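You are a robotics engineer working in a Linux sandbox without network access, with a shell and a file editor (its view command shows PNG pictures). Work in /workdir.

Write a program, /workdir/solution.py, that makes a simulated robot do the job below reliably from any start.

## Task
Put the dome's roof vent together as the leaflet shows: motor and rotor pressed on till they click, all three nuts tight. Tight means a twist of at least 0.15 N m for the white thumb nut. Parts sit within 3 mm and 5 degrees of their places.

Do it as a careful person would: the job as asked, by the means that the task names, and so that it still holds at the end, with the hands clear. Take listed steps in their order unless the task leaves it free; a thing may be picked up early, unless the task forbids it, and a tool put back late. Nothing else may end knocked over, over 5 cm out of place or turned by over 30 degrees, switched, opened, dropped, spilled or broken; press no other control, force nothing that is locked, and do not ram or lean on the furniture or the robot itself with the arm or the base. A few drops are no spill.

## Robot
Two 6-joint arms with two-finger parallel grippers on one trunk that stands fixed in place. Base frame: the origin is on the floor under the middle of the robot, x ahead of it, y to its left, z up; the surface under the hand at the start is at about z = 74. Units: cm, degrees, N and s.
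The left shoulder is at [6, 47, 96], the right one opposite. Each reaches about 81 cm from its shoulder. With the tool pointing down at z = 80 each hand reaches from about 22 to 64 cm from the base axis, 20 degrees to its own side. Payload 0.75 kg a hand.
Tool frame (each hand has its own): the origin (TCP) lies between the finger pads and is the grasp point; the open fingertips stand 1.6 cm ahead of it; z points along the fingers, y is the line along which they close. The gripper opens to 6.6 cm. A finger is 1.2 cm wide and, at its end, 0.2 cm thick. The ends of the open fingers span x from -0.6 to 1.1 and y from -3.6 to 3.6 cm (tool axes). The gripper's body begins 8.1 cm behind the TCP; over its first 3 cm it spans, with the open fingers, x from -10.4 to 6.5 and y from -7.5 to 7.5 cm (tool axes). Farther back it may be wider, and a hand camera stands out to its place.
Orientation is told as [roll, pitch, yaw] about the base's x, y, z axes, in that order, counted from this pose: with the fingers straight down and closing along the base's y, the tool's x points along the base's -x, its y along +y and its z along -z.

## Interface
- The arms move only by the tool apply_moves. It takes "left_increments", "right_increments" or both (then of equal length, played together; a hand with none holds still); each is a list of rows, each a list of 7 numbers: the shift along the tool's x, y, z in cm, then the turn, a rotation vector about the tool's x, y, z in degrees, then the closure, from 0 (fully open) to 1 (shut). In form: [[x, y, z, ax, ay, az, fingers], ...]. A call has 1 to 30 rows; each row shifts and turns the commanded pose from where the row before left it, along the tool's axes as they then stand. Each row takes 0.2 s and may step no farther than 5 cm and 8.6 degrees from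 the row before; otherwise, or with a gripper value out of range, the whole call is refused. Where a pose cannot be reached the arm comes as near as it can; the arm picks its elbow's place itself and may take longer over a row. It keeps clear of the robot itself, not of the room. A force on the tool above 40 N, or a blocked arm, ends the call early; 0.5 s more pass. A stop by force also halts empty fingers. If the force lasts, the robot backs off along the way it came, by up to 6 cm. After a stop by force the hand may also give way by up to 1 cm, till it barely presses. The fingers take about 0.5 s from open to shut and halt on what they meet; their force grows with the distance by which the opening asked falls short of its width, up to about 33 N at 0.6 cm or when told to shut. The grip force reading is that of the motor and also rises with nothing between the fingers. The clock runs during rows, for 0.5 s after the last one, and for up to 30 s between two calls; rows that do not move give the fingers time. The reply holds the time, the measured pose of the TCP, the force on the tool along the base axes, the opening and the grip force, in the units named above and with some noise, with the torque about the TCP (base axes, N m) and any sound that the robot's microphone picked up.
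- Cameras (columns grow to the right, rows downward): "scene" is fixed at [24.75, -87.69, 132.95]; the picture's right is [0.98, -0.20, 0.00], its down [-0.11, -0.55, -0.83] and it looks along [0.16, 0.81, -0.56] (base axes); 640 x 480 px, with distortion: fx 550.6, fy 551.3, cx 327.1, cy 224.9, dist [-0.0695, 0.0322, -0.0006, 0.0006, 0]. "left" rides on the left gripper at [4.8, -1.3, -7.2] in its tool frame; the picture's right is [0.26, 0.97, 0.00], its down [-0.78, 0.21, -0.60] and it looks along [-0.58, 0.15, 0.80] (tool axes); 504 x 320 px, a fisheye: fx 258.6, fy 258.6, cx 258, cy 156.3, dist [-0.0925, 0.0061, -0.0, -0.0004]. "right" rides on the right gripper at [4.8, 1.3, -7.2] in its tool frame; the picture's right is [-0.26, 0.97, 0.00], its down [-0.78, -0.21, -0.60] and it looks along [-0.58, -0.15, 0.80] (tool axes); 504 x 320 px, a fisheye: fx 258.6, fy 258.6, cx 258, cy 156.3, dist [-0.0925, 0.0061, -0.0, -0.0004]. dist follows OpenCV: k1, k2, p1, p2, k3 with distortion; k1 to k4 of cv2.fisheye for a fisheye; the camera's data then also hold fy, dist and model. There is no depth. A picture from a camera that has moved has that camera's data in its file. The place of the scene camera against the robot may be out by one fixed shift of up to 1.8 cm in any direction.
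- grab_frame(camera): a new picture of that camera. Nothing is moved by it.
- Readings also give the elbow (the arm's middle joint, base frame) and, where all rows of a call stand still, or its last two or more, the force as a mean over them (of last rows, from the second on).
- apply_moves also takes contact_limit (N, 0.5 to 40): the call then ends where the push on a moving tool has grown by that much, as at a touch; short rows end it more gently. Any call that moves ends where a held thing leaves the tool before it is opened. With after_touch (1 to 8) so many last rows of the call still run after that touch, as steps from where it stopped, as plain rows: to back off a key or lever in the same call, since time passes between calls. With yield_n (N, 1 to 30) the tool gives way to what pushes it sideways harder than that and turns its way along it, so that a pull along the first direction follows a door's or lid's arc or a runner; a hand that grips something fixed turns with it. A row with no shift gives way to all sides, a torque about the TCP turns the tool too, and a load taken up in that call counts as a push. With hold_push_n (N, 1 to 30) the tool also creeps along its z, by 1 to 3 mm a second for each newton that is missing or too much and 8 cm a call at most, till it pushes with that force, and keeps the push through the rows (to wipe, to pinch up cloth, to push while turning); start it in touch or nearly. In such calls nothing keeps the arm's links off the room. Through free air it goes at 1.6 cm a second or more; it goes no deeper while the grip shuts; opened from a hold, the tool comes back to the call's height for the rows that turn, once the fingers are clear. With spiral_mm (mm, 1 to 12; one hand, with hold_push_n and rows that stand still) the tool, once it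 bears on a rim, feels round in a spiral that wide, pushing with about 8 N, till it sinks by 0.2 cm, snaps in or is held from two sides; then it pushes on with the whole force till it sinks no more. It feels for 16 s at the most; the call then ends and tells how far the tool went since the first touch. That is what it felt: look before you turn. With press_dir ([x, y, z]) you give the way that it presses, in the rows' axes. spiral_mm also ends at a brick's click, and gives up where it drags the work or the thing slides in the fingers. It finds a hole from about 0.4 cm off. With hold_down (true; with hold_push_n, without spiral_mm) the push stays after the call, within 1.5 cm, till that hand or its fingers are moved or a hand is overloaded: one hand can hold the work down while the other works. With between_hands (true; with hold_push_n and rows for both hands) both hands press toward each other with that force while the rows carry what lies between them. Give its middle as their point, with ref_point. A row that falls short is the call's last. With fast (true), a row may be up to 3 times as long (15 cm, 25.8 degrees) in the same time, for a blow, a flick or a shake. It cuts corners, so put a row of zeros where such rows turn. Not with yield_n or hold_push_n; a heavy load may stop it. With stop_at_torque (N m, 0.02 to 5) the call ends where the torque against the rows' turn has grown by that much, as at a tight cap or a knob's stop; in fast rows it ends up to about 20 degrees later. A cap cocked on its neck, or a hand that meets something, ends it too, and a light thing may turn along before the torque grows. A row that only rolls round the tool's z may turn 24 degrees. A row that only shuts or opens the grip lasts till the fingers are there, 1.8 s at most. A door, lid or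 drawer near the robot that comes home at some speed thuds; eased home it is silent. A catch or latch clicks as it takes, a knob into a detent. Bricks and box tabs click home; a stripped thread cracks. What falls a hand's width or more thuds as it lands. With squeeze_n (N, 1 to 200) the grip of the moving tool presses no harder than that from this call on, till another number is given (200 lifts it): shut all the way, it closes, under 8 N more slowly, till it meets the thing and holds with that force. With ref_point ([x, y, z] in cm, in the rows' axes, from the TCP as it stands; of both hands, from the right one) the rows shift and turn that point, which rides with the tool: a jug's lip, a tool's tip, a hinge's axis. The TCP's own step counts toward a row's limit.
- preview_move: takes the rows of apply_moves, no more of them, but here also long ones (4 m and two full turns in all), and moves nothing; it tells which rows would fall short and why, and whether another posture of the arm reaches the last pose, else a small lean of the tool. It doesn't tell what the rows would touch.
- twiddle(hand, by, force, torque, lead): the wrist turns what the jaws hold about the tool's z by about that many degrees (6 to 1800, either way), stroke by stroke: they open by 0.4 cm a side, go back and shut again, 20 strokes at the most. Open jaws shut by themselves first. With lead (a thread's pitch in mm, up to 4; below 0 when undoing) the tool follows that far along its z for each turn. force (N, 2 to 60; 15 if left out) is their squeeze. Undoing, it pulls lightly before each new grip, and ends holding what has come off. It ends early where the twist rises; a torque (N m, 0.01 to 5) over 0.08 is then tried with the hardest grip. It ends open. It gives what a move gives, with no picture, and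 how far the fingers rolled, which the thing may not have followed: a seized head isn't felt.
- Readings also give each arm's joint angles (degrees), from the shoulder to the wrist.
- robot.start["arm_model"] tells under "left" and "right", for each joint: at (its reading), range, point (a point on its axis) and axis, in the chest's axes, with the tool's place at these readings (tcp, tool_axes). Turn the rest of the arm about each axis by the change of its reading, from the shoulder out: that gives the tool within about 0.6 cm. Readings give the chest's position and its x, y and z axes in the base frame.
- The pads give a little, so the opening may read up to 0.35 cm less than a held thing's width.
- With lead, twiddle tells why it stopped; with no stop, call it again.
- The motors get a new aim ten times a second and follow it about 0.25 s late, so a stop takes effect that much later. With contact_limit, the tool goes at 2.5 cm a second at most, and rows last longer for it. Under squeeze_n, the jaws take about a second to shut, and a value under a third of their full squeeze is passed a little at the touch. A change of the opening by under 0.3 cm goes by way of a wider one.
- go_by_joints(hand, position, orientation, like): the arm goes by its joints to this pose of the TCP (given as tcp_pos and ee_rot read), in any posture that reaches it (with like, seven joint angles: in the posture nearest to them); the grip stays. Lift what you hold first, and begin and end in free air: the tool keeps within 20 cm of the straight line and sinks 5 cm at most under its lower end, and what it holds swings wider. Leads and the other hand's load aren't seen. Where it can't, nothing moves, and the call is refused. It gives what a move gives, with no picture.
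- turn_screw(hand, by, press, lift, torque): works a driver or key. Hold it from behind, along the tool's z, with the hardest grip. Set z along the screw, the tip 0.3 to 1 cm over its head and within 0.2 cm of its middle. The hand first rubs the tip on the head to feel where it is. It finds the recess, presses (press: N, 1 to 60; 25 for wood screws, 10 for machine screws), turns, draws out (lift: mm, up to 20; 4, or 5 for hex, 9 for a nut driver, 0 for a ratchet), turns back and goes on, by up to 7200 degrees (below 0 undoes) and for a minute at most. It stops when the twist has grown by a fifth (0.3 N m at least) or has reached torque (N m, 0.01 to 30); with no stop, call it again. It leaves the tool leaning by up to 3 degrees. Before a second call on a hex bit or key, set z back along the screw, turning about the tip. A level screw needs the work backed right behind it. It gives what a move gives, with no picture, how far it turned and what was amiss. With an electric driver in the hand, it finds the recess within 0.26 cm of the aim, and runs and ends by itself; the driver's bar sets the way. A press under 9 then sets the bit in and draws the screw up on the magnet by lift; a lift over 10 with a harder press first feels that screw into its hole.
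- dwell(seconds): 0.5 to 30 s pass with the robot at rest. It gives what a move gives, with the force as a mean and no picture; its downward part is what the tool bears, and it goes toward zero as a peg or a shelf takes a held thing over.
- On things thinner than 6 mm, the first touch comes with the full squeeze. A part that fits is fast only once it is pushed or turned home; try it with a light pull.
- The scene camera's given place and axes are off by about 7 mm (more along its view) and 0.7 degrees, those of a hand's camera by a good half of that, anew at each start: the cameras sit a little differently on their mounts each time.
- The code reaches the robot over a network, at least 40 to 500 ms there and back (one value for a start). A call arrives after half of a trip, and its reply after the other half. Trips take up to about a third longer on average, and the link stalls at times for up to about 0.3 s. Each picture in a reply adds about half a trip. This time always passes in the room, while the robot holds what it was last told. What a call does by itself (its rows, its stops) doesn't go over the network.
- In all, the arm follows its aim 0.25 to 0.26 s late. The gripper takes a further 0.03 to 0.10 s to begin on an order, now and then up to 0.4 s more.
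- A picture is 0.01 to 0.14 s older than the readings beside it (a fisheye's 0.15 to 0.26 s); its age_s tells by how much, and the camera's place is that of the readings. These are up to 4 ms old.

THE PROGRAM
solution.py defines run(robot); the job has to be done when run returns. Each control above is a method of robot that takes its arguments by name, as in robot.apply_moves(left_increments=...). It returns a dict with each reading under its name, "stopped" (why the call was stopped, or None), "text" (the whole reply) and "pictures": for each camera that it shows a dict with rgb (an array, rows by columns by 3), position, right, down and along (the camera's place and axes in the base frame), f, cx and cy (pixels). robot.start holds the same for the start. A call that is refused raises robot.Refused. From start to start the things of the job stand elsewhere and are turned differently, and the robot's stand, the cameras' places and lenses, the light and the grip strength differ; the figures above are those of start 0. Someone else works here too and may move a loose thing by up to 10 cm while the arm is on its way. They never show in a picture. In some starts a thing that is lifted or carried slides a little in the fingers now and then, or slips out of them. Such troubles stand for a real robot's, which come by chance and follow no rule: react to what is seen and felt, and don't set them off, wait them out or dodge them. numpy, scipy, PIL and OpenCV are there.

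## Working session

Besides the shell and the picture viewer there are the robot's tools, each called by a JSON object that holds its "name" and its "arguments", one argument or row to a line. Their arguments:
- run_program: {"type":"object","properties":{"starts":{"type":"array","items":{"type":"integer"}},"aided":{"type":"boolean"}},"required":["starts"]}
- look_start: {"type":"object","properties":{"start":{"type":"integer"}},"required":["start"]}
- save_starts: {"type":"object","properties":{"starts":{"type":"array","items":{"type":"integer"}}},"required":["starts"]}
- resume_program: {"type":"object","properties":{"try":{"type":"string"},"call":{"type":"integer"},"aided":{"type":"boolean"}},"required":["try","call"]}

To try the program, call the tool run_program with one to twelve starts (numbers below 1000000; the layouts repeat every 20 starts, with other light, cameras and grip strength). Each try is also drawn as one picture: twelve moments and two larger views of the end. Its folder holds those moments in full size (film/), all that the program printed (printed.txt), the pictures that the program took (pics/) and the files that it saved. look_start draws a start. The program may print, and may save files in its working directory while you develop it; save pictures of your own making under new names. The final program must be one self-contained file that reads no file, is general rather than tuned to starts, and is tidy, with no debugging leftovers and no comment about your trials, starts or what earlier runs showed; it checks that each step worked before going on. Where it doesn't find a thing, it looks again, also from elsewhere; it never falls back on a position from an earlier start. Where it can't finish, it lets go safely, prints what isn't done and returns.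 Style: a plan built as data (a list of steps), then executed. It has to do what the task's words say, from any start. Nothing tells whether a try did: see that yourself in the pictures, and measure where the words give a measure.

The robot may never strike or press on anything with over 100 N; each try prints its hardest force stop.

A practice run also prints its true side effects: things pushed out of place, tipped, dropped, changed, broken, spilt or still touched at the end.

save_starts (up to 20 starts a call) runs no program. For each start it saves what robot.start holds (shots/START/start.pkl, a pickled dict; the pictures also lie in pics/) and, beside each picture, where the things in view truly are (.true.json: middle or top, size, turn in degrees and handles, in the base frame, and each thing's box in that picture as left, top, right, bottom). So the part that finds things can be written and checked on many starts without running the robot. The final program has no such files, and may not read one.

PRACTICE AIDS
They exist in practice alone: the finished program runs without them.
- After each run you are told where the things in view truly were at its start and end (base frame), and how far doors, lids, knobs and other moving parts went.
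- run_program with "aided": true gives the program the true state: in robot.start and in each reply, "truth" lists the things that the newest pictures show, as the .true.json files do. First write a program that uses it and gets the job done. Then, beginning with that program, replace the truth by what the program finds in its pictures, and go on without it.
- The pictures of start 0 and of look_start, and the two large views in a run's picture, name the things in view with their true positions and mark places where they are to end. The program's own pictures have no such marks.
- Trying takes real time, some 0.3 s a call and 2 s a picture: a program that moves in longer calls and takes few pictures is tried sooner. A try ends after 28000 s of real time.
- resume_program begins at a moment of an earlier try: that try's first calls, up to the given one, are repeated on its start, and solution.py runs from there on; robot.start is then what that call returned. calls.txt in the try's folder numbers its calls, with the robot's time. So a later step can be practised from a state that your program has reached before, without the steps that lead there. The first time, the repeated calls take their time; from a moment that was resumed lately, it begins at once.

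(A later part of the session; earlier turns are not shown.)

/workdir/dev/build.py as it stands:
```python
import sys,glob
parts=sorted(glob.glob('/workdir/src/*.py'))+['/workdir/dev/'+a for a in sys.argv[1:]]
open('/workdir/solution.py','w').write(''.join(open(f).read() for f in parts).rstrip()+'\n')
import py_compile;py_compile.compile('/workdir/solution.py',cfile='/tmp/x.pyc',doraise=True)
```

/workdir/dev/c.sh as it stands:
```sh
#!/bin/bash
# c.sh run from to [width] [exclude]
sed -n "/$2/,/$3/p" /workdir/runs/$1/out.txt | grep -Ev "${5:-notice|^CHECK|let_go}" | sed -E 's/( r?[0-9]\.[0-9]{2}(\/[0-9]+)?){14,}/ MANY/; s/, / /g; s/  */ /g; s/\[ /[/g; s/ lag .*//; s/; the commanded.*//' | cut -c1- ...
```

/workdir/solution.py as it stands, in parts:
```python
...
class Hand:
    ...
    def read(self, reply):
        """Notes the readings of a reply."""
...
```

{"name": "run_program", "arguments": {
  "starts": [268,269,270,271,272,273,274,275,276,277,278,279],
  "aided": true
}}

```text
start 268: the program ran to its end; ended at 1061 s after 671 calls; force stops 0; side effects: none; picture: runs/056_start268/film.png
truly, at the start (base frame, cm): vent housing middle [47.9, -13.0, 77.8], turned -86.0 degrees; insect screen middle [50.3, -36.7, 75.4], turned -94.0 degrees; solar hood middle [50.7, 5.8, 75.0], turned -90.0 degrees; fan motor middle [28.2, -17.8, 75.7], turned -121.0 degrees; fan rotor middle [34.0, -28.4, 75.0], turned -79.0 degrees; white thumb nut middle [37.3, 13.5, 74.8], turned -113.0 degrees; white thumb nut middle [31.2, 1.3, 74.8], turned -75.0 degrees; white thumb nut middle [28.6, -6.3, 74.8], turned -116.0 degrees; green mosaic pane middle [54.7, -52.9, 79.4], turned 0.0 degrees; brass post middle [40.7, -59.2, 79.8], turned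 -90.0 degrees; yellow mosaic pane middle [54.7, -56.5, 79.4], turned 0.0 degrees; vent leaflet middle [72.0, -31.2, 87.3], turned -90.0 degrees; brass post middle [35.7, -59.2, 79.8], turned -90.0 degrees; purple mosaic pane middle [54.7, -60.1, 79.4], turned 0.0 degrees; brass post middle [40.7, -64.2, 79.8], turned -90.0 degrees; brass post middle [35.7, -64.2, 79.8], turned -90.0 degrees
truly, at the end (base frame, cm): vent housing middle [48.1, -12.6, 77.8], turned -83.0 degrees; insect screen middle [48.2, -12.6, 78.8], turned -70.0 degrees; solar hood middle [48.1, -12.5, 81.2], turned -84.0 degrees; white thumb nut middle [44.1, -7.1, 81.5], turned 99.0 degrees; white thumb nut middle [54.9, -11.8, 81.5], turned 48.0 degrees; white thumb nut middle [45.4, -18.8, 81.5], turned -81.0 degrees; brass post middle [35.7, -59.2, 79.8], turned -90.0 degrees; brass post middle [40.7, -59.2, 79.8], turned -90.0 degrees; brass post middle [35.7, -64.2, 79.8], turned -90.0 degrees; brass post middle [40.7, -64.2, 79.8], turned -90.0 degrees; green mosaic pane middle [54.7, -52.9, 79.4], turned 0.0 degrees; yellow mosaic pane middle [54.7, -56.5, 79.4], turned 0.0 degrees; post holder middle [38.2, -64.2, 74.9], turned -90.0 degrees; brass post middle [35.7, -69.2, 79.8], turned -90.0 degrees; brass post middle [40.7, -69.2, 79.8], turned -90.0 degrees; purple mosaic pane middle [54.7, -60.1, 79.4], turned 0.0 degrees
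truly, parts that move: dome door turns from 0 (shut) to 95 (open) degrees: 0 at the start, 0 to 0 on the way, 0 at the end
The vent is put together.
 real 2332 cpu 63

start 269: the program ran to its end; ended at 1232 s after 788 calls; force stops 0; side effects: none; picture: runs/056_start269/film.png
truly, at the start (base frame, cm): vent housing middle [48.2, -14.2, 77.8], turned -90.0 degrees; insect screen middle [52.6, -33.4, 75.4], turned -84.0 degrees; solar hood middle [50.7, 5.8, 75.0], turned -90.0 degrees; fan motor middle [32.3, -21.3, 75.7], turned -112.0 degrees; fan rotor middle [37.7, -36.7, 75.0], turned -100.0 degrees; white thumb nut middle [36.8, 11.3, 74.8], turned -59.0 degrees; white thumb nut middle [32.9, 0.6, 74.8], turned -68.0 degrees; white thumb nut middle [28.4, -12.2, 74.8], turned -85.0 degrees; brass post middle [35.7, -59.2, 79.8], turned -90.0 degrees; brass post middle [40.7, -59.2, 79.8], turned -90.0 degrees; green mosaic pane middle [54.7, -52.9, 79.4], turned 0.0 degrees; yellow mosaic pane middle [54.7, -56.5, 79.4], turned 0.0 degrees; brass post middle [35.7, -64.2, 79.8], turned -90.0 degrees; brass post middle [40.7, -64.2, 79.8], turned -90.0 degrees; purple mosaic pane middle [54.7, -60.1, 79.4], turned 0.0 degrees; vent leaflet middle [72.0, -31.2, 87.3], turned -90.0 degrees
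truly, at the end (base frame, cm): vent housing middle [49.3, -13.8, 77.8], turned -86.0 degrees; insect screen middle [49.4, -13.8, 78.8], turned -64.0 degrees; solar hood middle [49.4, -13.7, 81.2], turned -86.0 degrees; white thumb nut middle [56.1, -13.4, 81.5], turned 64.0 degrees; white thumb nut middle [46.3, -19.9, 81.5], turned -37.0 degrees; white thumb nut middle [45.5, -8.1, 81.5], turned -62.0 degrees; brass post middle [35.7, -59.2, 79.8], turned -90.0 degrees; brass post middle [40.7, -59.2, 79.8], turned -90.0 degrees; brass post middle [35.7, -64.2, 79.8], turned -90.0 degrees; brass post middle [40.7, -64.2, 79.8], turned -90.0 degrees; green mosaic pane middle [54.7, -53.0, 79.4], turned 0.0 degrees; yellow mosaic pane middle [54.7, -56.5, 79.4], turned 0.0 degrees; post holder middle [38.2, -64.2, 74.9], turned -90.0 degrees; brass post middle [35.7, -69.2, 79.8], turned -90.0 degrees; purple mosaic pane middle [54.7, -60.1, 79.4], turned 0.0 degrees; brass post middle [40.7, -69.2, 79.8], turned -90.0 degrees
truly, parts that move: dome door turns from 0 (shut) to 95 (open) degrees: 0 at the start, 0 to 0 on the way, 0 at the end
start the first nut: the nut left the fingers
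The vent is put together.
 real 2691 cpu 174

start 270: the program ran to its end; ended at 868 s after 648 calls; force stops 0; side effects: none; picture: runs/056_start270/film.png
truly, at the start (base frame, cm): vent housing middle [47.7, -12.8, 77.8], turned -88.0 degrees; insect screen middle [52.6, -35.5, 75.4], turned -77.0 degrees; solar hood middle [50.7, 5.8, 75.0], turned -90.0 degrees; fan motor middle [30.0, -20.4, 75.7], turned -117.0 degrees; fan rotor middle [35.2, -30.3, 75.0], turned -114.0 degrees; white thumb nut middle [29.6, 6.0, 74.8], turned -89.0 degrees; white thumb nut middle [34.3, 0.5, 74.8], turned -82.0 degrees; white thumb nut middle [31.7, -6.9, 74.8], turned -71.0 degrees; green mosaic pane middle [54.7, -52.9, 79.4], turned 0.0 degrees; brass post middle [40.7, -59.2, 79.8], turned -90.0 degrees; brass post middle [35.7, -59.2, 79.8], turned -90.0 degrees; vent leaflet middle [72.0, -31.2, 87.3], turned -90.0 degrees; yellow mosaic pane middle [54.7, -56.5, 79.4], turned 0.0 degrees; brass post middle [40.7, -64.2, 79.8], turned -90.0 degrees; brass post middle [35.7, -64.2, 79.8], turned -90.0 degrees; purple mosaic pane middle [54.7, -60.1, 79.4], turned 0.0 degrees
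truly, at the end (base frame, cm): vent housing middle [47.4, -12.8, 77.8], turned -88.0 degrees; insect screen middle [47.4, -12.7, 78.8], turned -65.0 degrees; solar hood middle [47.4, -12.8, 81.2], turned -88.0 degrees; white thumb nut middle [43.8, -7.0, 81.5], turned 147.0 degrees; white thumb nut middle [54.2, -12.6, 81.5], turned 55.0 degrees; white thumb nut middle [44.2, -18.8, 81.5], turned -29.0 degrees; brass post middle [35.7, -59.2, 79.8], turned -90.0 degrees; brass post middle [40.7, -59.2, 79.8], turned -90.0 degrees; brass post middle [35.7, -64.2, 79.8], turned -90.0 degrees; brass post middle [40.7, -64.2, 79.8], turned -90.0 degrees; green mosaic pane middle [54.7, -52.9, 79.4], turned 0.0 degrees; yellow mosaic pane middle [54.7, -56.5, 79.4], turned 0.0 degrees; post holder middle [38.2, -64.2, 74.9], turned -90.0 degrees; brass post middle [35.7, -69.2, 79.8], turned -90.0 degrees; brass post middle [40.7, -69.2, 79.8], turned -90.0 degrees; purple mosaic pane middle [54.7, -60.1, 79.4], turned 0.0 degrees
truly, parts that move: dome door turns from 0 (shut) to 95 (open) degrees: 0 at the start, 0 to 0 on the way, 0 at the end
The vent is put together.
 real 1986 cpu 57

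start 271: the program ran to its end; ended at 857 s after 654 calls; force stops 0; side effects: none; picture: runs/056_start271/film.png
truly, at the start (base frame, cm): vent housing middle [49.2, -13.1, 77.8], turned -90.0 degrees; insect screen middle [50.4, -36.2, 75.4], turned -82.0 degrees; solar hood middle [50.7, 5.8, 75.0], turned -90.0 degrees; fan motor middle [29.4, -21.7, 75.7], turned -56.0 degrees; fan rotor middle [34.0, -30.4, 75.0], turned -87.0 degrees; white thumb nut middle [32.7, 9.7, 74.8], turned -98.0 degrees; white thumb nut middle [28.4, 0.5, 74.8], turned -92.0 degrees; white thumb nut middle [38.4, -2.9, 74.8], turned -113.0 degrees; vent leaflet middle [72.0, -31.2, 87.3], turned -90.0 degrees; brass post middle [35.7, -59.2, 79.8], turned -90.0 degrees; green mosaic pane middle [54.7, -52.9, 79.4], turned 0.0 degrees; brass post middle [40.7, -59.2, 79.8], turned -90.0 degrees
truly, at the end (base frame, cm): vent housing middle [50.5, -14.8, 77.8], turned -90.0 degrees; insect screen middle [50.5, -14.8, 78.8], turned -66.0 degrees; solar hood middle [50.5, -14.8, 81.2], turned -89.0 degrees; white thumb nut middle [47.0, -9.0, 81.5], turned 148.0 degrees; white thumb nut middle [47.1, -20.7, 81.5], turned -58.0 degrees; white thumb nut middle [57.3, -14.8, 81.5], turned 33.0 degrees; brass post middle [35.7, -59.2, 79.8], turned -90.0 degrees; brass post middle [40.7, -59.2, 79.8], turned -90.0 degrees; brass post middle [35.7, -64.2, 79.8], turned -90.0 degrees; brass post middle [40.7, -64.2, 79.8], turned -90.0 degrees; green mosaic pane middle [54.7, -52.9, 79.4], turned 0.0 degrees; yellow mosaic pane middle [54.7, -56.5, 79.4], turned 0.0 degrees; post holder middle [38.2, -64.2, 74.9], turned -90.0 degrees; brass post middle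 [35.7, -69.2, 79.8], turned -90.0 degrees; purple mosaic pane middle [54.7, -60.1, 79.4], turned 0.0 degrees; brass post middle [40.7, -69.2, 79.8], turned -90.0 degrees
truly, parts that move: dome door turns from 0 (shut) to 95 (open) degrees: 0 at the start, 0 to 0 on the way, 0 at the end
The vent is put together.
 real 2016 cpu 90

start 272: the program ran to its end; ended at 974 s after 611 calls; force stops 0; side effects: none; picture: runs/056_start272/film.png
truly, at the start (base frame, cm): vent housing middle [48.2, -14.1, 77.8], turned -90.0 degrees; insect screen middle [50.5, -33.8, 75.4], turned -67.0 degrees; solar hood middle [50.7, 5.8, 75.0], turned -90.0 degrees; fan motor middle [32.6, -20.0, 75.7], turned -110.0 degrees; fan rotor middle [35.9, -35.1, 75.0], turned -113.0 degrees; white thumb nut middle [33.8, 8.9, 74.8], turned -106.0 degrees; white thumb nut middle [33.8, 0.9, 74.8], turned -124.0 degrees; white thumb nut middle [29.4, -5.9, 74.8], turned -128.0 degrees; green mosaic pane middle [54.7, -52.9, 79.4], turned 0.0 degrees; brass post middle [40.7, -59.2, 79.8], turned -90.0 degrees; brass post middle [35.7, -59.2, 79.8], turned -90.0 degrees; yellow mosaic pane middle [54.7, -56.5, 79.4], turned 0.0 degrees; vent leaflet middle [72.0, -31.2, 87.3], turned -90.0 degrees; brass post middle [40.7, -64.2, 79.8], turned -90.0 degrees; purple mosaic pane middle [54.7, -60.1, 79.4], turned 0.0 degrees; brass post middle [35.7, -64.2, 79.8], turned -90.0 degrees
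truly, at the end (base frame, cm): vent housing middle [47.8, -13.9, 77.8], turned -89.0 degrees; insect screen middle [47.8, -13.9, 78.8], turned -55.0 degrees; solar hood middle [47.8, -13.9, 81.2], turned -90.0 degrees; white thumb nut middle [44.3, -8.1, 81.5], turned 134.0 degrees; white thumb nut middle [54.6, -13.8, 81.5], turned 4.0 degrees; white thumb nut middle [44.5, -19.9, 81.5], turned -89.0 degrees; brass post middle [35.7, -59.2, 79.8], turned -90.0 degrees; brass post middle [40.7, -59.2, 79.8], turned -90.0 degrees; brass post middle [35.7, -64.2, 79.8], turned -90.0 degrees; green mosaic pane middle [54.7, -52.9, 79.4], turned 0.0 degrees; brass post middle [40.7, -64.2, 79.8], turned -90.0 degrees; yellow mosaic pane middle [54.7, -56.5, 79.4], turned 0.0 degrees; post holder middle [38.2, -64.2, 74.9], turned -90.0 degrees; brass post middle [35.7, -69.2, 79.8], turned -90.0 degrees; purple mosaic pane middle [54.7, -60.1, 79.4], turned 0.0 degrees; brass post middle [40.7, -69.2, 79.8], turned -90.0 degrees
truly, parts that move: dome door turns from 0 (shut) to 95 (open) degrees: 0 at the start, 0 to 0 on the way, 0 at the end
The vent is put together.
 real 2230 cpu 55

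start 273: the program ran to its end; ended at 962 s after 683 calls; force stops 0; side effects: none; picture: runs/056_start273/film.png
truly, at the start (base frame, cm): vent housing middle [48.3, -13.6, 77.8], turned -81.0 degrees; insect screen middle [51.2, -33.7, 75.4], turned -85.0 degrees; solar hood middle [50.7, 5.8, 75.0], turned -90.0 degrees; fan motor middle [30.3, -18.9, 75.7], turned -52.0 degrees; fan rotor middle [35.1, -30.9, 75.0], turned -106.0 degrees; white thumb nut middle [29.9, 8.5, 74.8], turned -111.0 degrees; white thumb nut middle [30.4, 0.4, 74.8], turned -81.0 degrees; white thumb nut middle [30.8, -8.9, 74.8], turned -106.0 degrees; vent leaflet middle [72.0, -31.2, 87.3], turned -90.0 degrees; green mosaic pane middle [54.7, -52.9, 79.4], turned 0.0 degrees; brass post middle [35.7, -59.2, 79.8], turned -90.0 degrees; brass post middle [40.7, -59.2, 79.8], turned -90.0 degrees; yellow mosaic pane middle [54.7, -56.5, 79.4], turned 0.0 degrees
truly, at the end (base frame, cm): vent housing middle [48.5, -13.9, 77.8], turned -82.0 degrees; insect screen middle [48.5, -13.9, 78.8], turned -67.0 degrees; solar hood middle [48.5, -13.9, 81.2], turned -82.0 degrees; white thumb nut middle [44.3, -8.6, 81.5], turned 163.0 degrees; white thumb nut middle [55.2, -13.0, 81.5], turned 36.0 degrees; white thumb nut middle [45.9, -20.2, 81.5], turned -74.0 degrees; brass post middle [35.7, -59.2, 79.8], turned -90.0 degrees; brass post middle [40.7, -59.2, 79.8], turned -90.0 degrees; brass post middle [35.7, -64.2, 79.8], turned -90.0 degrees; green mosaic pane middle [54.7, -52.9, 79.4], turned 0.0 degrees; brass post middle [40.7, -64.2, 79.8], turned -90.0 degrees; yellow mosaic pane middle [54.7, -56.5, 79.4], turned 0.0 degrees; post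 holder middle [38.2, -64.2, 74.9], turned -90.0 degrees; brass post middle [35.7, -69.2, 79.8], turned -90.0 degrees; purple mosaic pane middle [54.7, -60.1, 79.4], turned 0.0 degrees; brass post middle [40.7, -69.2, 79.8], turned -90.0 degrees
truly, parts that move: dome door turns from 0 (shut) to 95 (open) degrees: 0 at the start, 0 to 0 on the way, 0 at the end
press the rotor onto the shaft till it clicks: the rotor was lost from sight as the hand came down
The vent is put together.
 real 2236 cpu 127

start 274: the program ran to its end; ended at 1041 s after 638 calls; force stops 0; side effects: none; picture: runs/056_start274/film.png
truly, at the start (base frame, cm): vent housing middle [48.2, -14.2, 77.8], turned -90.0 degrees; insect screen middle [53.2, -34.1, 75.4], turned -89.0 degrees; solar hood middle [50.7, 5.8, 75.0], turned -90.0 degrees; fan motor middle [29.5, -11.5, 75.7], turned -65.0 degrees; fan rotor middle [35.7, -31.8, 75.0], turned -97.0 degrees; white thumb nut middle [30.9, 10.2, 74.8], turned -59.0 degrees; white thumb nut middle [30.3, 3.6, 74.8], turned -110.0 degrees; white thumb nut middle [35.6, -2.0, 74.8], turned -77.0 degrees; green mosaic pane middle [54.7, -52.9, 79.4], turned 0.0 degrees; brass post middle [40.7, -59.2, 79.8], turned -90.0 degrees; yellow mosaic pane middle [54.7, -56.5, 79.4], turned 0.0 degrees; brass post middle [35.7, -59.2, 79.8], turned -90.0 degrees; vent leaflet middle [72.0, -31.2, 87.3], turned -90.0 degrees; brass post middle [40.7, -64.2, 79.8], turned -90.0 degrees; brass post middle [35.7, -64.2, 79.8], turned -90.0 degrees; purple mosaic pane middle [54.7, -63.7, 79.4], turned 0.0 degrees
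truly, at the end (base frame, cm): vent housing middle [47.7, -13.7, 77.8], turned -89.0 degrees; insect screen middle [47.8, -13.7, 78.8], turned -78.0 degrees; solar hood middle [47.8, -13.7, 81.2], turned -90.0 degrees; white thumb nut middle [44.3, -7.9, 81.5], turned -176.0 degrees; white thumb nut middle [54.5, -13.6, 81.5], turned 12.0 degrees; white thumb nut middle [44.4, -19.7, 81.5], turned -28.0 degrees; brass post middle [35.7, -59.2, 79.8], turned -90.0 degrees; brass post middle [40.7, -59.2, 79.8], turned -90.0 degrees; brass post middle [35.7, -64.2, 79.8], turned -90.0 degrees; brass post middle [40.7, -64.2, 79.8], turned -90.0 degrees; green mosaic pane middle [54.7, -52.9, 79.4], turned 0.0 degrees; yellow mosaic pane middle [54.7, -56.5, 79.4], turned 0.0 degrees; post holder middle [38.2, -64.2, 74.9], turned -90.0 degrees; brass post middle [35.7, -69.2, 79.8], turned -90.0 degrees; purple mosaic pane middle [54.7, -60.1, 79.4], turned 0.0 degrees; brass post middle [40.7, -69.2, 79.8], turned -90.0 degrees
truly, parts that move: dome door turns from 0 (shut) to 95 (open) degrees: 0 at the start, 0 to 0 on the way, 0 at the end
The vent is put together.
 real 2337 cpu 68

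start 275: the program ran to its end; ended at 935 s after 665 calls; force stops 0; side effects: none; picture: runs/056_start275/film.png
truly, at the start (base frame, cm): vent housing middle [48.2, -14.2, 77.8], turned -90.0 degrees; insect screen middle [52.4, -35.4, 75.4], turned -89.0 degrees; solar hood middle [50.7, 5.8, 75.0], turned -90.0 degrees; fan motor middle [28.9, -17.8, 75.7], turned -101.0 degrees; fan rotor middle [36.1, -29.7, 75.0], turned -118.0 degrees; white thumb nut middle [31.7, 8.9, 74.8], turned -71.0 degrees; white thumb nut middle [29.6, -2.4, 74.8], turned -94.0 degrees; white thumb nut middle [37.2, -2.0, 74.8], turned -69.0 degrees; vent leaflet middle [72.0, -31.2, 87.3], turned -90.0 degrees; green mosaic pane middle [54.7, -52.9, 79.4], turned 0.0 degrees; brass post middle [40.7, -59.2, 79.8], turned -90.0 degrees; yellow mosaic pane middle [54.7, -56.5, 79.4], turned 0.0 degrees; brass post middle [35.7, -59.2, 79.8], turned -90.0 degrees; brass post middle [40.7, -64.2, 79.8], turned -90.0 degrees; brass post middle [35.7, -64.2, 79.8], turned -90.0 degrees
truly, at the end (base frame, cm): vent housing middle [47.9, -13.0, 77.8], turned -90.0 degrees; insect screen middle [48.0, -13.1, 78.8], turned -68.0 degrees; solar hood middle [48.0, -13.0, 81.2], turned -90.0 degrees; white thumb nut middle [44.5, -7.2, 81.5], turned 170.0 degrees; white thumb nut middle [44.6, -18.9, 81.5], turned -53.0 degrees; white thumb nut middle [54.7, -13.0, 81.5], turned 86.0 degrees; brass post middle [35.7, -59.2, 79.8], turned -90.0 degrees; brass post middle [40.7, -59.2, 79.8], turned -90.0 degrees; brass post middle [35.7, -64.2, 79.8], turned -90.0 degrees; brass post middle [40.7, -64.2, 79.8], turned -90.0 degrees; green mosaic pane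 middle [54.7, -52.9, 79.4], turned 0.0 degrees; yellow mosaic pane middle [54.7, -56.5, 79.4], turned 0.0 degrees; post holder middle [38.2, -64.2, 74.9], turned -90.0 degrees; brass post middle [35.7, -69.2, 79.8], turned -90.0 degrees; brass post middle [40.7, -69.2, 79.8], turned -90.0 degrees; purple mosaic pane middle [54.7, -60.1, 79.4], turned 0.0 degrees
truly, parts that move: dome door turns from 0 (shut) to 95 (open) degrees: 0 at the start, 0 to 0 on the way, 0 at the end
set the hood on the studs: the hood left the fingers
The vent is put together.
 real 2209 cpu 91

start 276: the program ran to its end; ended at 920 s after 665 calls; force stops 0; side effects: none; picture: runs/056_start276/film.png
truly, at the start (base frame, cm): vent housing middle [48.2, -14.2, 77.8], turned -90.0 degrees; insect screen middle [51.1, -34.4, 75.4], turned -67.0 degrees; solar hood middle [50.7, 5.8, 75.0], turned -90.0 degrees; fan motor middle [28.9, -18.7, 75.7], turned -60.0 degrees; fan rotor middle [34.3, -30.5, 75.0], turned -97.0 degrees; white thumb nut middle [29.4, -2.6, 74.8], turned -85.0 degrees; white thumb nut middle [31.6, 2.5, 74.8], turned -85.0 degrees; white thumb nut middle [36.3, -2.8, 74.8], turned -103.0 degrees; brass post middle [40.7, -59.2, 79.8], turned -90.0 degrees; green mosaic pane middle [54.7, -52.9, 79.4], turned 0.0 degrees; brass post middle [35.7, -59.2, 79.8], turned -90.0 degrees; yellow mosaic pane middle [54.7, -56.5, 79.4], turned 0.0 degrees; brass post middle [40.7, -64.2, 79.8], turned -90.0 degrees; brass post middle [35.7, -64.2, 79.8], turned -90.0 degrees; purple mosaic pane middle [54.7, -60.1, 79.4], turned 0.0 degrees; vent leaflet middle [72.0, -31.2, 87.3], turned -90.0 degrees
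truly, at the end (base frame, cm): vent housing middle [48.3, -13.5, 77.8], turned -87.0 degrees; insect screen middle [48.4, -13.5, 78.8], turned -50.0 degrees; solar hood middle [48.3, -13.5, 81.2], turned -88.0 degrees; white thumb nut middle [45.2, -19.5, 81.5], turned -51.0 degrees; white thumb nut middle [44.6, -7.8, 81.5], turned 149.0 degrees; white thumb nut middle [55.1, -13.2, 81.5], turned 44.0 degrees; brass post middle [35.7, -59.2, 79.8], turned -90.0 degrees; brass post middle [40.7, -59.2, 79.8], turned -90.0 degrees; brass post middle [35.7, -64.2, 79.8], turned -90.0 degrees; brass post middle [40.7, -64.2, 79.8], turned -90.0 degrees; green mosaic pane middle [54.7, -52.9, 79.4], turned 0.0 degrees; yellow mosaic pane middle [54.7, -56.5, 79.4], turned 0.0 degrees; post holder middle [38.2, -64.2, 74.9], turned -90.0 degrees; brass post middle [35.7, -69.2, 79.8], turned -90.0 degrees; brass post middle [40.7, -69.2, 79.8], turned -90.0 degrees; purple mosaic pane middle [54.7, -60.1, 79.4], turned 0.0 degrees
truly, parts that move: dome door turns from 0 (shut) to 95 (open) degrees: 0 at the start, 0 to 0 on the way, 0 at the end
The vent is put together.
 real 2117 cpu 82

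start 277: the program ran to its end; ended at 956 s after 647 calls; force stops 0; side effects: none; picture: runs/056_start277/film.png
truly, at the start (base frame, cm): vent housing middle [48.2, -14.2, 77.8], turned -90.0 degrees; insect screen middle [52.7, -34.8, 75.4], turned -86.0 degrees; solar hood middle [51.7, 5.3, 75.0], turned -93.0 degrees; fan motor middle [31.9, -22.0, 75.7], turned -71.0 degrees; fan rotor middle [36.7, -31.1, 75.0], turned -90.0 degrees; white thumb nut middle [32.1, 10.5, 74.8], turned -69.0 degrees; white thumb nut middle [28.3, -1.5, 74.8], turned -64.0 degrees; white thumb nut middle [33.9, -4.9, 74.8], turned -96.0 degrees; green mosaic pane middle [54.7, -52.9, 79.4], turned 0.0 degrees; brass post middle [40.7, -59.2, 79.8], turned -90.0 degrees; yellow mosaic pane middle [54.7, -56.5, 79.4], turned 0.0 degrees; brass post middle [35.7, -59.2, 79.8], turned -90.0 degrees; vent leaflet middle [72.0, -31.2, 87.3], turned -90.0 degrees; purple mosaic pane middle [54.7, -60.1, 79.4], turned 0.0 degrees; brass post middle [40.7, -64.2, 79.8], turned -90.0 degrees; brass post middle [35.7, -64.2, 79.8], turned -90.0 degrees
truly, at the end (base frame, cm): vent housing middle [48.8, -13.9, 77.8], turned -86.0 degrees; insect screen middle [48.8, -14.0, 78.8], turned -65.0 degrees; solar hood middle [48.9, -13.9, 81.2], turned -86.0 degrees; white thumb nut middle [45.0, -8.3, 81.5], turned 148.0 degrees; white thumb nut middle [55.6, -13.5, 81.5], turned 73.0 degrees; white thumb nut middle [45.8, -20.0, 81.5], turned -51.0 degrees; brass post middle [35.7, -59.2, 79.8], turned -90.0 degrees; brass post middle [40.7, -59.2, 79.8], turned -90.0 degrees; brass post middle [35.7, -64.2, 79.8], turned -90.0 degrees; brass post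 middle [40.7, -64.2, 79.8], turned -90.0 degrees; green mosaic pane middle [54.7, -52.9, 79.4], turned 0.0 degrees; yellow mosaic pane middle [54.7, -56.5, 79.4], turned 0.0 degrees; post holder middle [38.2, -64.2, 74.9], turned -90.0 degrees; brass post middle [35.7, -69.2, 79.8], turned -90.0 degrees; purple mosaic pane middle [54.7, -60.1, 79.4], turned 0.0 degrees; brass post middle [40.7, -69.2, 79.8], turned -90.0 degrees
truly, parts that move: dome door turns from 0 (shut) to 95 (open) degrees: 0 at the start, 0 to 0 on the way, 0 at the end
The vent is put together.
 real 2268 cpu 105

start 278: the program ran to its end; ended at 1027 s after 705 calls; force stops 0; side effects: none; picture: runs/056_start278/film.png
truly, at the start (base frame, cm): vent housing middle [47.2, -14.0, 77.8], turned -69.0 degrees; insect screen middle [51.7, -37.2, 75.4], turned -76.0 degrees; solar hood middle [50.7, 5.8, 75.0], turned -90.0 degrees; fan motor middle [29.6, -17.3, 75.7], turned -70.0 degrees; fan rotor middle [35.3, -30.0, 75.0], turned -103.0 degrees; white thumb nut middle [37.3, 13.1, 74.8], turned -90.0 degrees; white thumb nut middle [29.8, 0.9, 74.8], turned -91.0 degrees; white thumb nut middle [33.9, -2.7, 74.8], turned -60.0 degrees; brass post middle [35.7, -59.2, 79.8], turned -90.0 degrees
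truly, at the end (base frame, cm): vent housing middle [48.2, -15.5, 77.8], turned -70.0 degrees; insect screen middle [48.1, -15.5, 78.8], turned -28.0 degrees; solar hood middle [48.2, -15.5, 81.2], turned -69.0 degrees; white thumb nut middle [42.9, -11.2, 81.5], turned -179.0 degrees; white thumb nut middle [54.5, -13.2, 81.5], turned 47.0 degrees; white thumb nut middle [47.0, -22.2, 81.5], turned -18.0 degrees; brass post middle [35.7, -59.2, 79.8], turned -90.0 degrees; brass post middle [40.7, -59.2, 79.8], turned -90.0 degrees; brass post middle [35.7, -64.2, 79.8], turned -90.0 degrees; brass post middle [40.7, -64.2, 79.8], turned -90.0 degrees; green mosaic pane middle [54.7, -52.9, 79.4], turned 0.0 degrees; yellow mosaic pane middle [54.7, -56.5, 79.4], turned 0.0 degrees; post holder middle [38.2, -64.2, 74.9], turned -90.0 degrees; brass post middle [35.7, -69.2, 79.8], turned -90.0 degrees; brass post middle [40.7, -69.2, 79.8], turned -90.0 degrees; purple mosaic pane middle [54.7, -60.1, 79.4], turned 0.0 degrees
truly, parts that move: dome door turns from 0 (shut) to 95 (open) degrees: 0 at the start, 0 to 0 on the way, 0 at the end
set the hood on the studs: the hood was not seen in its seat
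The vent is put together.
 real 2417 cpu 129

start 279: the program ran to its end; ended at 819 s after 622 calls; force stops 0; side effects: none; picture: runs/056_start279/film.png
truly, at the start (base frame, cm): vent housing middle [48.2, -14.2, 77.8], turned -90.0 degrees; insect screen middle [51.9, -34.4, 75.4], turned -73.0 degrees; solar hood middle [50.5, 5.4, 75.0], turned -89.0 degrees; fan motor middle [31.4, -22.5, 75.7], turned -57.0 degrees; fan rotor middle [34.1, -33.0, 75.0], turned -104.0 degrees; white thumb nut middle [34.8, 8.5, 74.8], turned -92.0 degrees; white thumb nut middle [34.7, 0.2, 74.8], turned -91.0 degrees; white thumb nut middle [28.3, -9.7, 74.8], turned -57.0 degrees; brass post middle [35.7, -59.2, 79.8], turned -90.0 degrees; brass post middle [40.7, -59.2, 79.8], turned -90.0 degrees; green mosaic pane middle [54.7, -52.9, 79.4], turned 0.0 degrees; yellow mosaic pane middle [54.7, -56.5, 79.4], turned 0.0 degrees; brass post middle [35.7, -64.2, 79.8], turned -90.0 degrees; brass post middle [40.7, -64.2, 79.8], turned -90.0 degrees; purple mosaic pane middle [54.7, -60.1, 79.4], turned 0.0 degrees; vent leaflet middle [72.0, -31.2, 87.3], turned -90.0 degrees
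truly, at the end (base frame, cm): vent housing middle [47.5, -14.3, 77.8], turned -90.0 degrees; insect screen middle [47.5, -14.3, 78.8], turned -60.0 degrees; solar hood middle [47.5, -14.3, 81.2], turned -90.0 degrees; white thumb nut middle [44.1, -8.4, 81.5], turned 144.0 degrees; white thumb nut middle [54.3, -14.3, 81.5], turned 28.0 degrees; white thumb nut middle [44.1, -20.2, 81.5], turned -5.0 degrees; brass post middle [35.7, -59.2, 79.8], turned -90.0 degrees; brass post middle [40.7, -59.2, 79.8], turned -90.0 degrees; brass post middle [35.7, -64.2, 79.8], turned -90.0 degrees; brass post middle [40.7, -64.2, 79.8], turned -90.0 degrees; green mosaic pane middle [54.7, -52.9, 79.4], turned 0.0 degrees; yellow mosaic pane middle [54.7, -56.5, 79.4], turned 0.0 degrees; post holder middle [38.2, -64.2, 74.9], turned -90.0 degrees; brass post middle [35.7, -69.2, 79.8], turned -90.0 degrees; brass post middle [40.7, -69.2, 79.8], turned -90.0 degrees; purple mosaic pane middle [54.7, -60.1, 79.4], turned 0.0 degrees
truly, parts that move: dome door turns from 0 (shut) to 95 (open) degrees: 0 at the start, 0 to 0 on the way, 0 at the end
The vent is put together.
 real 1912 cpu 55
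```

```bash
cd /workdir; cp -r src dev/src_v9; python3 dev/build.py && cp solution.py dev/clean_056.py; grep -H "BODY" runs/056*/out.txt | cut -c1-160 | head -20; grep -hE "^(press|set|start|tighten|turn|take|find)" runs/056*/out.txt; grep -c snap runs/056*/out.txt; grep -H "   ! " runs/056*/out.txt | grep -v "'snap'}" | cut -c1-230; dev/c.sh 056_start273 "== press the rotor" "== set the screen" 230 | head -24;  dev/c.sh 056_start278 "== set the hood" "== start the first" 260 | cut -c1-300
```

```text
start the first nut: the nut left the fingers
press the rotor onto the shaft till it clicks: the rotor was lost from sight as the hand came down
press the rotor onto the shaft till it clicks: the rotor was lost from sight as the hand came down
set the hood on the studs: the hood left the fingers
set the hood on the studs: the hood was not seen in its seat
runs/056_start268/out.txt:2
runs/056_start269/out.txt:2
runs/056_start270/out.txt:2
runs/056_start271/out.txt:2
runs/056_start272/out.txt:2
runs/056_start273/out.txt:2
runs/056_start274/out.txt:2
runs/056_start275/out.txt:2
runs/056_start276/out.txt:1
runs/056_start277/out.txt:2
runs/056_start278/out.txt:2
runs/056_start279/out.txt:2
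runs/056_start268/out.txt:   ! 251 385.8 apply_moves {'stopped': 'stopped in row 29 (right hand): the torque grew by the amount asked; the commanded pose is now the measured one'}
runs/056_start268/out.txt:   ! 396 626.5 apply_moves {'stopped': 'stopped in row 25 (right hand): the torque grew by the amount asked; the commanded pose is now the measured one'}
runs/056_start268/out.txt:   ! 605 957.1 apply_moves {'stopped': 'stopped in row 30 (right hand): the torque grew by the amount asked; the commanded pose is now the measured one'}
runs/056_start269/out.txt:   ! 238 295.6 apply_moves {'stopped': 'stopped in row 1 (right hand): the held thing left the tool; the commanded pose is now the measured one'}
runs/056_start269/out.txt:   ! 507 739.0 apply_moves {'stopped': 'stopped in row 30 (right hand): the torque grew by the amount asked; the commanded pose is now the measured one'}
runs/056_start270/out.txt:   ! 253 319.3 apply_moves {'stopped': 'stopped in row 28 (right hand): the torque grew by the amount asked; the commanded pose is now the measured one'}
runs/056_start270/out.txt:   ! 409 542.4 apply_moves {'stopped': 'stopped in row 25 (right hand): the torque grew by the amount asked; the commanded pose is now the measured one'}
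runs/056_start270/out.txt:   ! 584 778.7 apply_moves {'stopped': 'stopped in row 27 (right hand): the torque grew by the amount asked; the commanded pose is now the measured one'}
runs/056_start271/out.txt:   ! 256 304.4 apply_moves {'stopped': 'stopped in row 26 (right hand): the torque grew by the amount asked; the commanded pose is now the measured one'}
runs/056_start271/out.txt:   ! 409 514.5 apply_moves {'stopped': 'stopped in row 30 (right hand): the torque grew by the amount asked; the commanded pose is now the measured one'}
runs/056_start271/out.txt:   ! 589 764.9 apply_moves {'stopped': 'stopped in row 27 (right hand): the torque grew by the amount asked; the commanded pose is now the measured one'}
runs/056_start272/out.txt:   ! 240 361.7 apply_moves {'stopped': 'stopped in row 30 (right hand): the torque grew by the amount asked; the commanded pose is now the measured one'}
runs/056_start273/out.txt:   ! 299 419.1 apply_moves {'stopped': 'stopped in row 30 (right hand): the torque grew by the amount asked; the commanded pose is now the measured one'}
runs/056_start274/out.txt:   ! 239 386.3 apply_moves {'stopped': 'stopped in row 26 (right hand): the torque grew by the amount asked; the commanded pose is now the measured one'}
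runs/056_start274/out.txt:   ! 404 659.9 apply_moves {'stopped': 'stopped in row 29 (right hand): the torque grew by the amount asked; the commanded pose is now the measured one'}
runs/056_start274/out.txt:   ! 577 939.6 apply_moves {'stopped': 'stopped in row 27 (right hand): the torque grew by the amount asked; the commanded pose is now the measured one'}
runs/056_start275/out.txt:   ! 129 143.5 apply_moves {'stopped': 'stopped in row 8 (right hand): the held thing left the tool; the commanded pose is now the measured one'}
runs/056_start275/out.txt:   ! 284 393.2 apply_moves {'stopped': 'stopped in row 30 (right hand): the torque grew by the amount asked; the commanded pose is now the measured one'}
runs/056_start275/out.txt:   ! 433 610.0 apply_moves {'stopped': 'stopped in row 26 (right hand): the torque grew by the amount asked; the commanded pose is now the measured one'}
runs/056_start275/out.txt:   ! 604 847.0 apply_moves {'stopped': 'stopped in row 27 (right hand): the torque grew by the amount asked; the commanded pose is now the measured one'}
runs/056_start276/out.txt:   ! 279 374.9 apply_moves {'stopped': 'stopped in row 28 (right hand): the torque grew by the amount asked; the commanded pose is now the measured one'}
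runs/056_start276/out.txt:   ! 445 603.0 apply_moves {'stopped': 'stopped in row 26 (right hand): the torque grew by the amount asked; the commanded pose is now the measured one'}
runs/056_start276/out.txt:   ! 605 834.5 apply_moves {'stopped': 'stopped in row 26 (right hand): the torque grew by the amount asked; the commanded pose is now the measured one'}
runs/056_start277/out.txt:   ! 250 356.9 apply_moves {'stopped': 'stopped in row 30 (right hand): the torque grew by the amount asked; the commanded pose is now the measured one'}
runs/056_start277/out.txt:   ! 404 588.3 apply_moves {'stopped': 'stopped in row 24 (right hand): the torque grew by the amount asked; the commanded pose is now the measured one'}
runs/056_start277/out.txt:   ! 588 861.7 apply_moves {'stopped': 'stopped in row 26 (right hand): the torque grew by the amount asked; the commanded pose is now the measured one'}
runs/056_start278/out.txt:   ! 300 426.2 apply_moves {'stopped': 'stopped in row 30 (right hand): the torque grew by the amount asked; the commanded pose is now the measured one'}
runs/056_start279/out.txt:   ! 227 282.9 apply_moves {'stopped': 'stopped in row 26 (right hand): the torque grew by the amount asked; the commanded pose is now the measured one'}
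runs/056_start279/out.txt:   ! 376 490.2 apply_moves {'stopped': 'stopped in row 26 (right hand): the torque grew by the amount asked; the commanded pose is now the measured one'}
runs/056_start279/out.txt:   ! 558 734.9 apply_moves {'stopped': 'stopped in row 26 (right hand): the torque grew by the amount asked; the commanded pose is now the measured one'}
== press the rotor onto the shaft till it clicks
> 107 164.3 take rotor [33.73 -31.23 74.03] y34.8 t[0. 0.]
 110 inspect [34.37 -31.19 74.06] y-37.2 t[-0. 0.] r0.87 r0.87 TRUE [35.1 -30.9 75.0] y-106 t0 | [48.3 -13.6 77.8] y-81 t0 
 113 close_in RAISED 0.16/98 TRUE [39.5 -28.0 75.0] y-93 t0 | [48.3 -13.6 77.8] y-81 t0 
press the rotor onto the shaft till it clicks: the rotor was lost from sight as the hand came down
> 113 170.2 recover
 118 overlook True 0.73/478 TRUE [48.3 -13.6 77.8] y-81 t0 b[-0.3 0.4 -0.3 1.7]
> 120 179.5 take rotor [38.25 -28.56 74.22] y-24.0 t[0. -0.]
 123 inspect [38.82 -28.25 74.07] y-24.2 t[-0.2 0.1] r0.87 r0.87 TRUE [39.5 -28.0 75.0] y-93 t0 | [48.3 -13.6 77.8] y-81 t0 
 132 close_in 0.81/106 0.81/102 0.87/75 G [0.37 0.01 2.72] [0.8 -0.1] TRUE [39.5 -27.9 75.0] y-93 t0 | [48.3 -13.6 77.8] y-81 t0 
> 133 194.8 insert [0. 0. 0.] 35.56 0.60
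 134 gauge [0.51 0.07 8.93] y95.3 t[-0.9 0.4] 0.77/75 0.76/85 G [0.36 0. 2.75] [0.8 0.1] TRUE [48.2 -14.0 83.9] y-87 t1 | [48.3 -13.6 77.8] y-81 t0 
 136 gauge [-0.15 0.05 5.66] y96.1 t[-0.2 0.2] 0.83/75 0.80/118 G [0.38 0.01 2.72] [0.8 -0.1] TRUE [48.4 -13.4 80.4] y-87 t1 | [48.3 -13.6 77.8] y-81 t0 
 143 gauge [0.14 -0.08 4.38] y96.1 t[-0.3 0.3] 0.83/75 0.81/142 G [0.38 0.01 2.7 ] [0.8 -0.2] TRUE [48.1 -13.6 79.3] y-87 t1 | [48.3 -13.6 77.8] y-81 t0 
 149 gauge [-0.03 -0.01 4.56] y96.2 t[0. 0.] 0.85/75 0.77/139 G [0.38 0.01 2.7 ] [0.8 -0.2] TRUE [48.3 -13.5 79.5] y-87 t0 | [48.3 -13.6 77.8] y-81 t0 
 151 gauge [-0.03 0.03 3.96] y96.1 t[0.2 -0.3] 0.86/75 0.78/151 G [0.38 0.01 2.7 ] [0.8 -0.2] TRUE [48.2 -13.6 78.5] y-87 t0 | [48.3 -13.6 77.8] y-81 t0 
 ! 152 209.2 apply_moves {'heard': 'snap'}
== set the screen on its ledge
== set the hood on the studs
> 114 135.7 take hood [50.59 6.4 74.03] y2.5 t[0. -0.]
 117 inspect [51.63 5.96 74.01] y1.9 t[-1.2 0.6] r0.94 r0.94 0.94/212 0.94/212 TRUE [50.7 5.8 75.0] y-90 t0 | [47.3 -13.9 77.8] y-69 t0 
 124 close_in 0.93/209 0.92/182 0.92/169 G [1.35 -0.04 2.11] [-33.7 1.5] TRUE [50.7 5.8 75.0] y-90 t0 | [47.3 -13.9 77.8] y-69 t0 
> 125 149.3 stand_by
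> 126 153.1 insert [0. 0. 0.] 63.24 0.60
 128 gauge [0.16 -0.38 9.2 ] y119.4 t[1. 1.5] 0.85/167 0.62/262 0.55/271 0.55/271 G [1.35 -0.04 2.11] [-33.1 1.5] TRUE [47.0 -14.1 84.1] y-69 t1 | [47.3 -13.9 77.8] y-69 t0 
 131 gauge [0.3 0.13 8.52] y121.1 t[-0.9 -1.1] 0.85/167 0.63/261 0.59/208 0.59/208 G [1.35 -0.04 2.11] [-33.1 1.5] TRUE [47.3 -14.1 83.7] y-68 t1 | [47.3 -13.9 77.8] y-69 t0 
 138 gauge [-0.12 0.01 8.01] y119.2 t[1. 0.7] 0.85/167 0.60/260 0.58/177 0.57/177 G [1.35 -0.04 2.11] [-33.1 1.4] TRUE [47.3 -13.8 83.1] y-70 t1 | [47.3 -13.9 77.8] y-69 t0 
 146 gauge [0.02 0.05 7.97] y120.2 t[0.2 -0.5] 0.85/166 0.62/263 0.61/169 0.61/170 G [1.35 -0.04 2.11] [-33.1 1.4] TRUE [47.3 -13.9 83.1] y-69 t1 | [47.3 -13.9 77.8] y-69 t0 
 149 gauge [0.09 -0.01 6.71] y120.6 t[0.6 0.1] 0.83/161 0.60/267 0.59/111 0.59/112 G [1.36 -0.03 2.12] [-33.2 1.4] TRUE [47.2 -13.9 81.8] y-69 t1 | [47.3 -13.9 77.8] y-69 t0 
> 155 186.1 stand_by
 156 sits [0.37 0.2 5.79] y0.6 t[1.8 -0.7] 0.67/274 0.58/112 0.56/119 TRUE [47.3 -13.9 81.2] y-69 t0 | [47.3 -13.9 77.8] y-69 t0 
set the hood on the studs: the hood was not seen in its seat
> 156 186.1 recover
 162 overlook False 0.28/480 TRUE [47.3 -13.9 77.8] y-69 t0 b[0.1 -0.2 0.5 -2.3]
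> 178 226.1 stand_by
 180 sits [0.07 0.06 6.24] y0.2 t[-0.7 -0.4] 0.70/272 0.48/104 0.64/88 TRUE [47.3 -13.9 81.2] y-69 t0 | [47.3 -13.9 77.8] y-69 t0 
== start the first nut
```

```bash
cd /workdir && grep -l "rotor was lost" runs/056*/out.txt; grep -h -B4 "rotor was lost" runs/056*/out.txt | cut -c1-200 | tail -7; dev/c.sh 056_start276 "== press the motor" "== set the screen" 200 | grep -v gauge; dev/c.sh 056_start269 "== start the first" "== tighten the first" 200 | grep -v "gauge\|notice"; python3 - <<'E'
import ast,re,collections
s=open('/workdir/solution.py').read();t=ast.parse(s)
names=collections.Counter(re.findall(r'[A-Za-z_]\w*',s))
for n in ast.walk(t):
    if isinstance(n,(ast.FunctionDef,ast.ClassDef)) and names[n.name]<2: print('unused def',n.name)
    if isinstance(n,ast.Name) and isinstance(n.ctx,ast.Store) and names[n.id]<2: print('unused name',n.id)
    if isinstance(n,ast.Attribute) and isinstance(n.ctx,ast.Store) and len(re.findall(r'\.%s\b'%n.attr,s))<2: print('unused attr',n.attr)
for f in ast.walk(t):
    if isinstance(f,ast.FunctionDef):
        loads={n.id for n in ast.walk(f) if isinstance(n,ast.Name) and isinstance(n.ctx,ast.Load)}
        for n in ast.walk(f):
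            if isinstance(n,ast.Name) and isinstance(n.ctx,ast.Store) and n.id not in loads and n.id!='_': print('local',f.name,n.id)
        for a in f.args.args:
            if a.arg not in loads and a.arg!='self': print('arg',f.name,a.arg)
print(len(s.splitlines()),max(map(len,s.splitlines())))
E
head -20 solution.py
```

```text
runs/056_start273/out.txt
runs/056_start275/out.txt
press the rotor onto the shaft till it clicks: the rotor was lost from sight as the hand came down
--
== press the rotor onto the shaft till it clicks
> 39 48.2 take rotor [ 37.38 -28.63  74.07] y-41.8 t[0. 0.]
   42 inspect [ 36.32 -29.34  74.03] y30.1 t[0.1 0.1] r0.85  TRUE [36.1, -29.7, 75.0] y-118 t0 | [48.2, -14.2, 77.8] y-90 t0 
   45 close_in RAISED 0.13/106  TRUE [41.8, -28.3, 75.0] y-118 t0 | [48.2, -14.2, 77.8] y-90 t0 
press the rotor onto the shaft till it clicks: the rotor was lost from sight as the hand came down
== press the motor into its cup till it clicks
> 9 17.0 take motor [29.26 -18.27 74.25] y0.0 t[-0. -0.]
 12 inspect [28.93 -18.5 74.22] y-0.0 t[-0.1 -0. ] r0.78 r0.55 r0.52 r0.77 r0.60 TRUE [28.9 -18.7 75.7] y-60 t0 | [48.2 -14.2 77.8] y-90 t0 
 22 close_in 0.85/104 0.88/104 0.92/80 G [0.44 -0.01 3.03] [-0. 0.3] TRUE [29.0 -18.7 75.8] y-60 t0 | [48.2 -14.2 77.8] y-90 t0 
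> 23 35.0 insert [0. 0. 0.] 32.45 0.25
 ! 36 46.5 apply_moves {'heard': 'snap'}
== press the rotor onto the shaft till it clicks
> 39 50.2 take rotor [35.19 -29.87 74.09] y-22.6 t[-0. -0.]
 42 inspect r0.85 r0.85 r0.58 0.85/167 0.85/167 0.59/160 r0.88 r0.52 r0.63 r0.61 TRUE [33.5 -38.4 75.0] y-90 t0 | [48.2 -14.2 77.8] y-90 t0 
> 42 53.8 take rotor [34.03 -38.19 74.07] y-15.5 t[-0. -0.]
 45 inspect [33.75 -38.21 74.06] y-15.7 t[-0.1 0.1] r0.88 r0.88 TRUE [33.5 -38.4 75.0] y-90 t0 | [48.2 -14.2 77.8] y-90 t0 
 56 close_in 0.84/108 0.84/100 0.87/76 G [0.33 -0. 2.65] [0. 0.3] TRUE [33.6 -38.4 75.0] y-90 t0 | [48.2 -14.2 77.8] y-90 t0 
> 57 71.3 insert [0. 0. 0.] 32.47 0.60
 80 sits [0.02 -0.02 3.28] y-27.0 t[0.1 -0.1] 0.79/271 TRUE [48.2 -14.1 78.3] y-75 t0 | [48.2 -14.2 77.8] y-90 t0 
 97 comes_along True 0.83/76 0.75/178 0.75/178 G [0.4 0. 2.72] [0.1 0.2] TRUE [48.2 -14.2 79.4] y-75 t0 | [48.3 -14.3 78.9] y-90 t0 
== set the screen on its ledge
== start the first nut
> 191 237.8 place_vent -99.10 1.50
> 191 237.8 take nut [29.04 -12.41 73.92] y0.0 t[0. -0.]
 195 inspect [28.73 -12.52 73.99] y-0.0 t[-0. -0.] r0.90 r0.90 r0.81 r0.86 r0.50 TRUE [28.4 -12.2 74.8] y-85 t0 | [48.6 -13.9 77.8] y-89 t0 
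 202 close_in 0.84/85 0.81/85 0.84/54 G [0.27 0. 2.12] [0.6 -0.1] TRUE [28.6 -12.3 74.9] y-86 t1 | [48.6 -13.9 77.8] y-89 t0 
> 204 260.5 insert [6.8 0. 0. ] 198.46 0.28
start the first nut: the nut left the fingers
> 237 294.6 recover
 ! 238 295.6 apply_moves {'stopped': 'stopped in row 1 (right hand): the held thing left the tool
 245 overlook True 0.88/285 TRUE [48.6 -13.9 77.8] y-90 t0 b[-0. 0. -2.8 0.3]
> 245 304.9 place_vent -99.10 1.50
 247 see_nut 0.80/197 0.09/86 TRUE [48.6 -13.9 77.8] y-90 t0 
 leads ['[32.8 0.2 74.5] t5' '[36.6 11.4 74.4] t4' '[46.2 -42.1 75.5] t91' '[60.3 -42.3 83.2] t84'] TRUE nut [36.8 11.3 74.8] y-59 t0 | nut [32.9 0.6 74.8] y-68 t0 | nut [45.3 -41.8 74.9] y-62 t180
> 249 309.2 take nut [33.37 0.53 73.98] y0.0 t[-0. -0.]
 252 inspect [33.48 0.32 74.08] y-0.0 t[-0.1 -0.1] r0.90 r0.90 r0.79 r0.53 TRUE [32.9 0.6 74.8] y-68 t0 | [48.6 -13.9 77.8] y-90 t0 
 266 close_in 0.89/85 0.79/85 0.85/54 G [0.27 -0.02 2.13] [0.3 0.2] TRUE [33.0 0.5 74.9] y-67 t0 | [48.6 -13.9 77.8] y-90 t0 
> 268 343.3 insert [6.8 0. 0. ] 198.86 0.28
 286 stroke True G [0.2 -0. 2.13] [1.5 -0.2] TRUE [45.3 -19.8 82.0] y115 t0 | [48.7 -13.9 77.8] y-90 t0 L-0 R16 z0.93 tw0.05 329
 290 see_nut [6.85 0.02 7.24] y-0.0 t[0.8 0.3] MANY TRUE [45.3 -19.8 82.0] y115 t0 | [48.7 -13.9 77.8] y-90 t0 
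== tighten the first nut
unused def run
unused def __post_init__
unused attr error
unused attr index
1834 135
from contextlib import suppress
from dataclasses import dataclass, replace
from itertools import chain

import cv2
import numpy as np
from scipy.spatial.transform import Rotation

UP = np.array([0.0, 0.0, 1.0])
FINGERS_DOWN = np.diag([-1.0, 1.0, -1.0])


# ---------------------------------------------------------------- geometry

def turn(vector):
    """Rotation matrix of a rotation vector in degrees."""
    return Rotation.from_rotvec(np.radians(np.asarray(vector, float))).as_matrix()


def turn_of(matrix):
```

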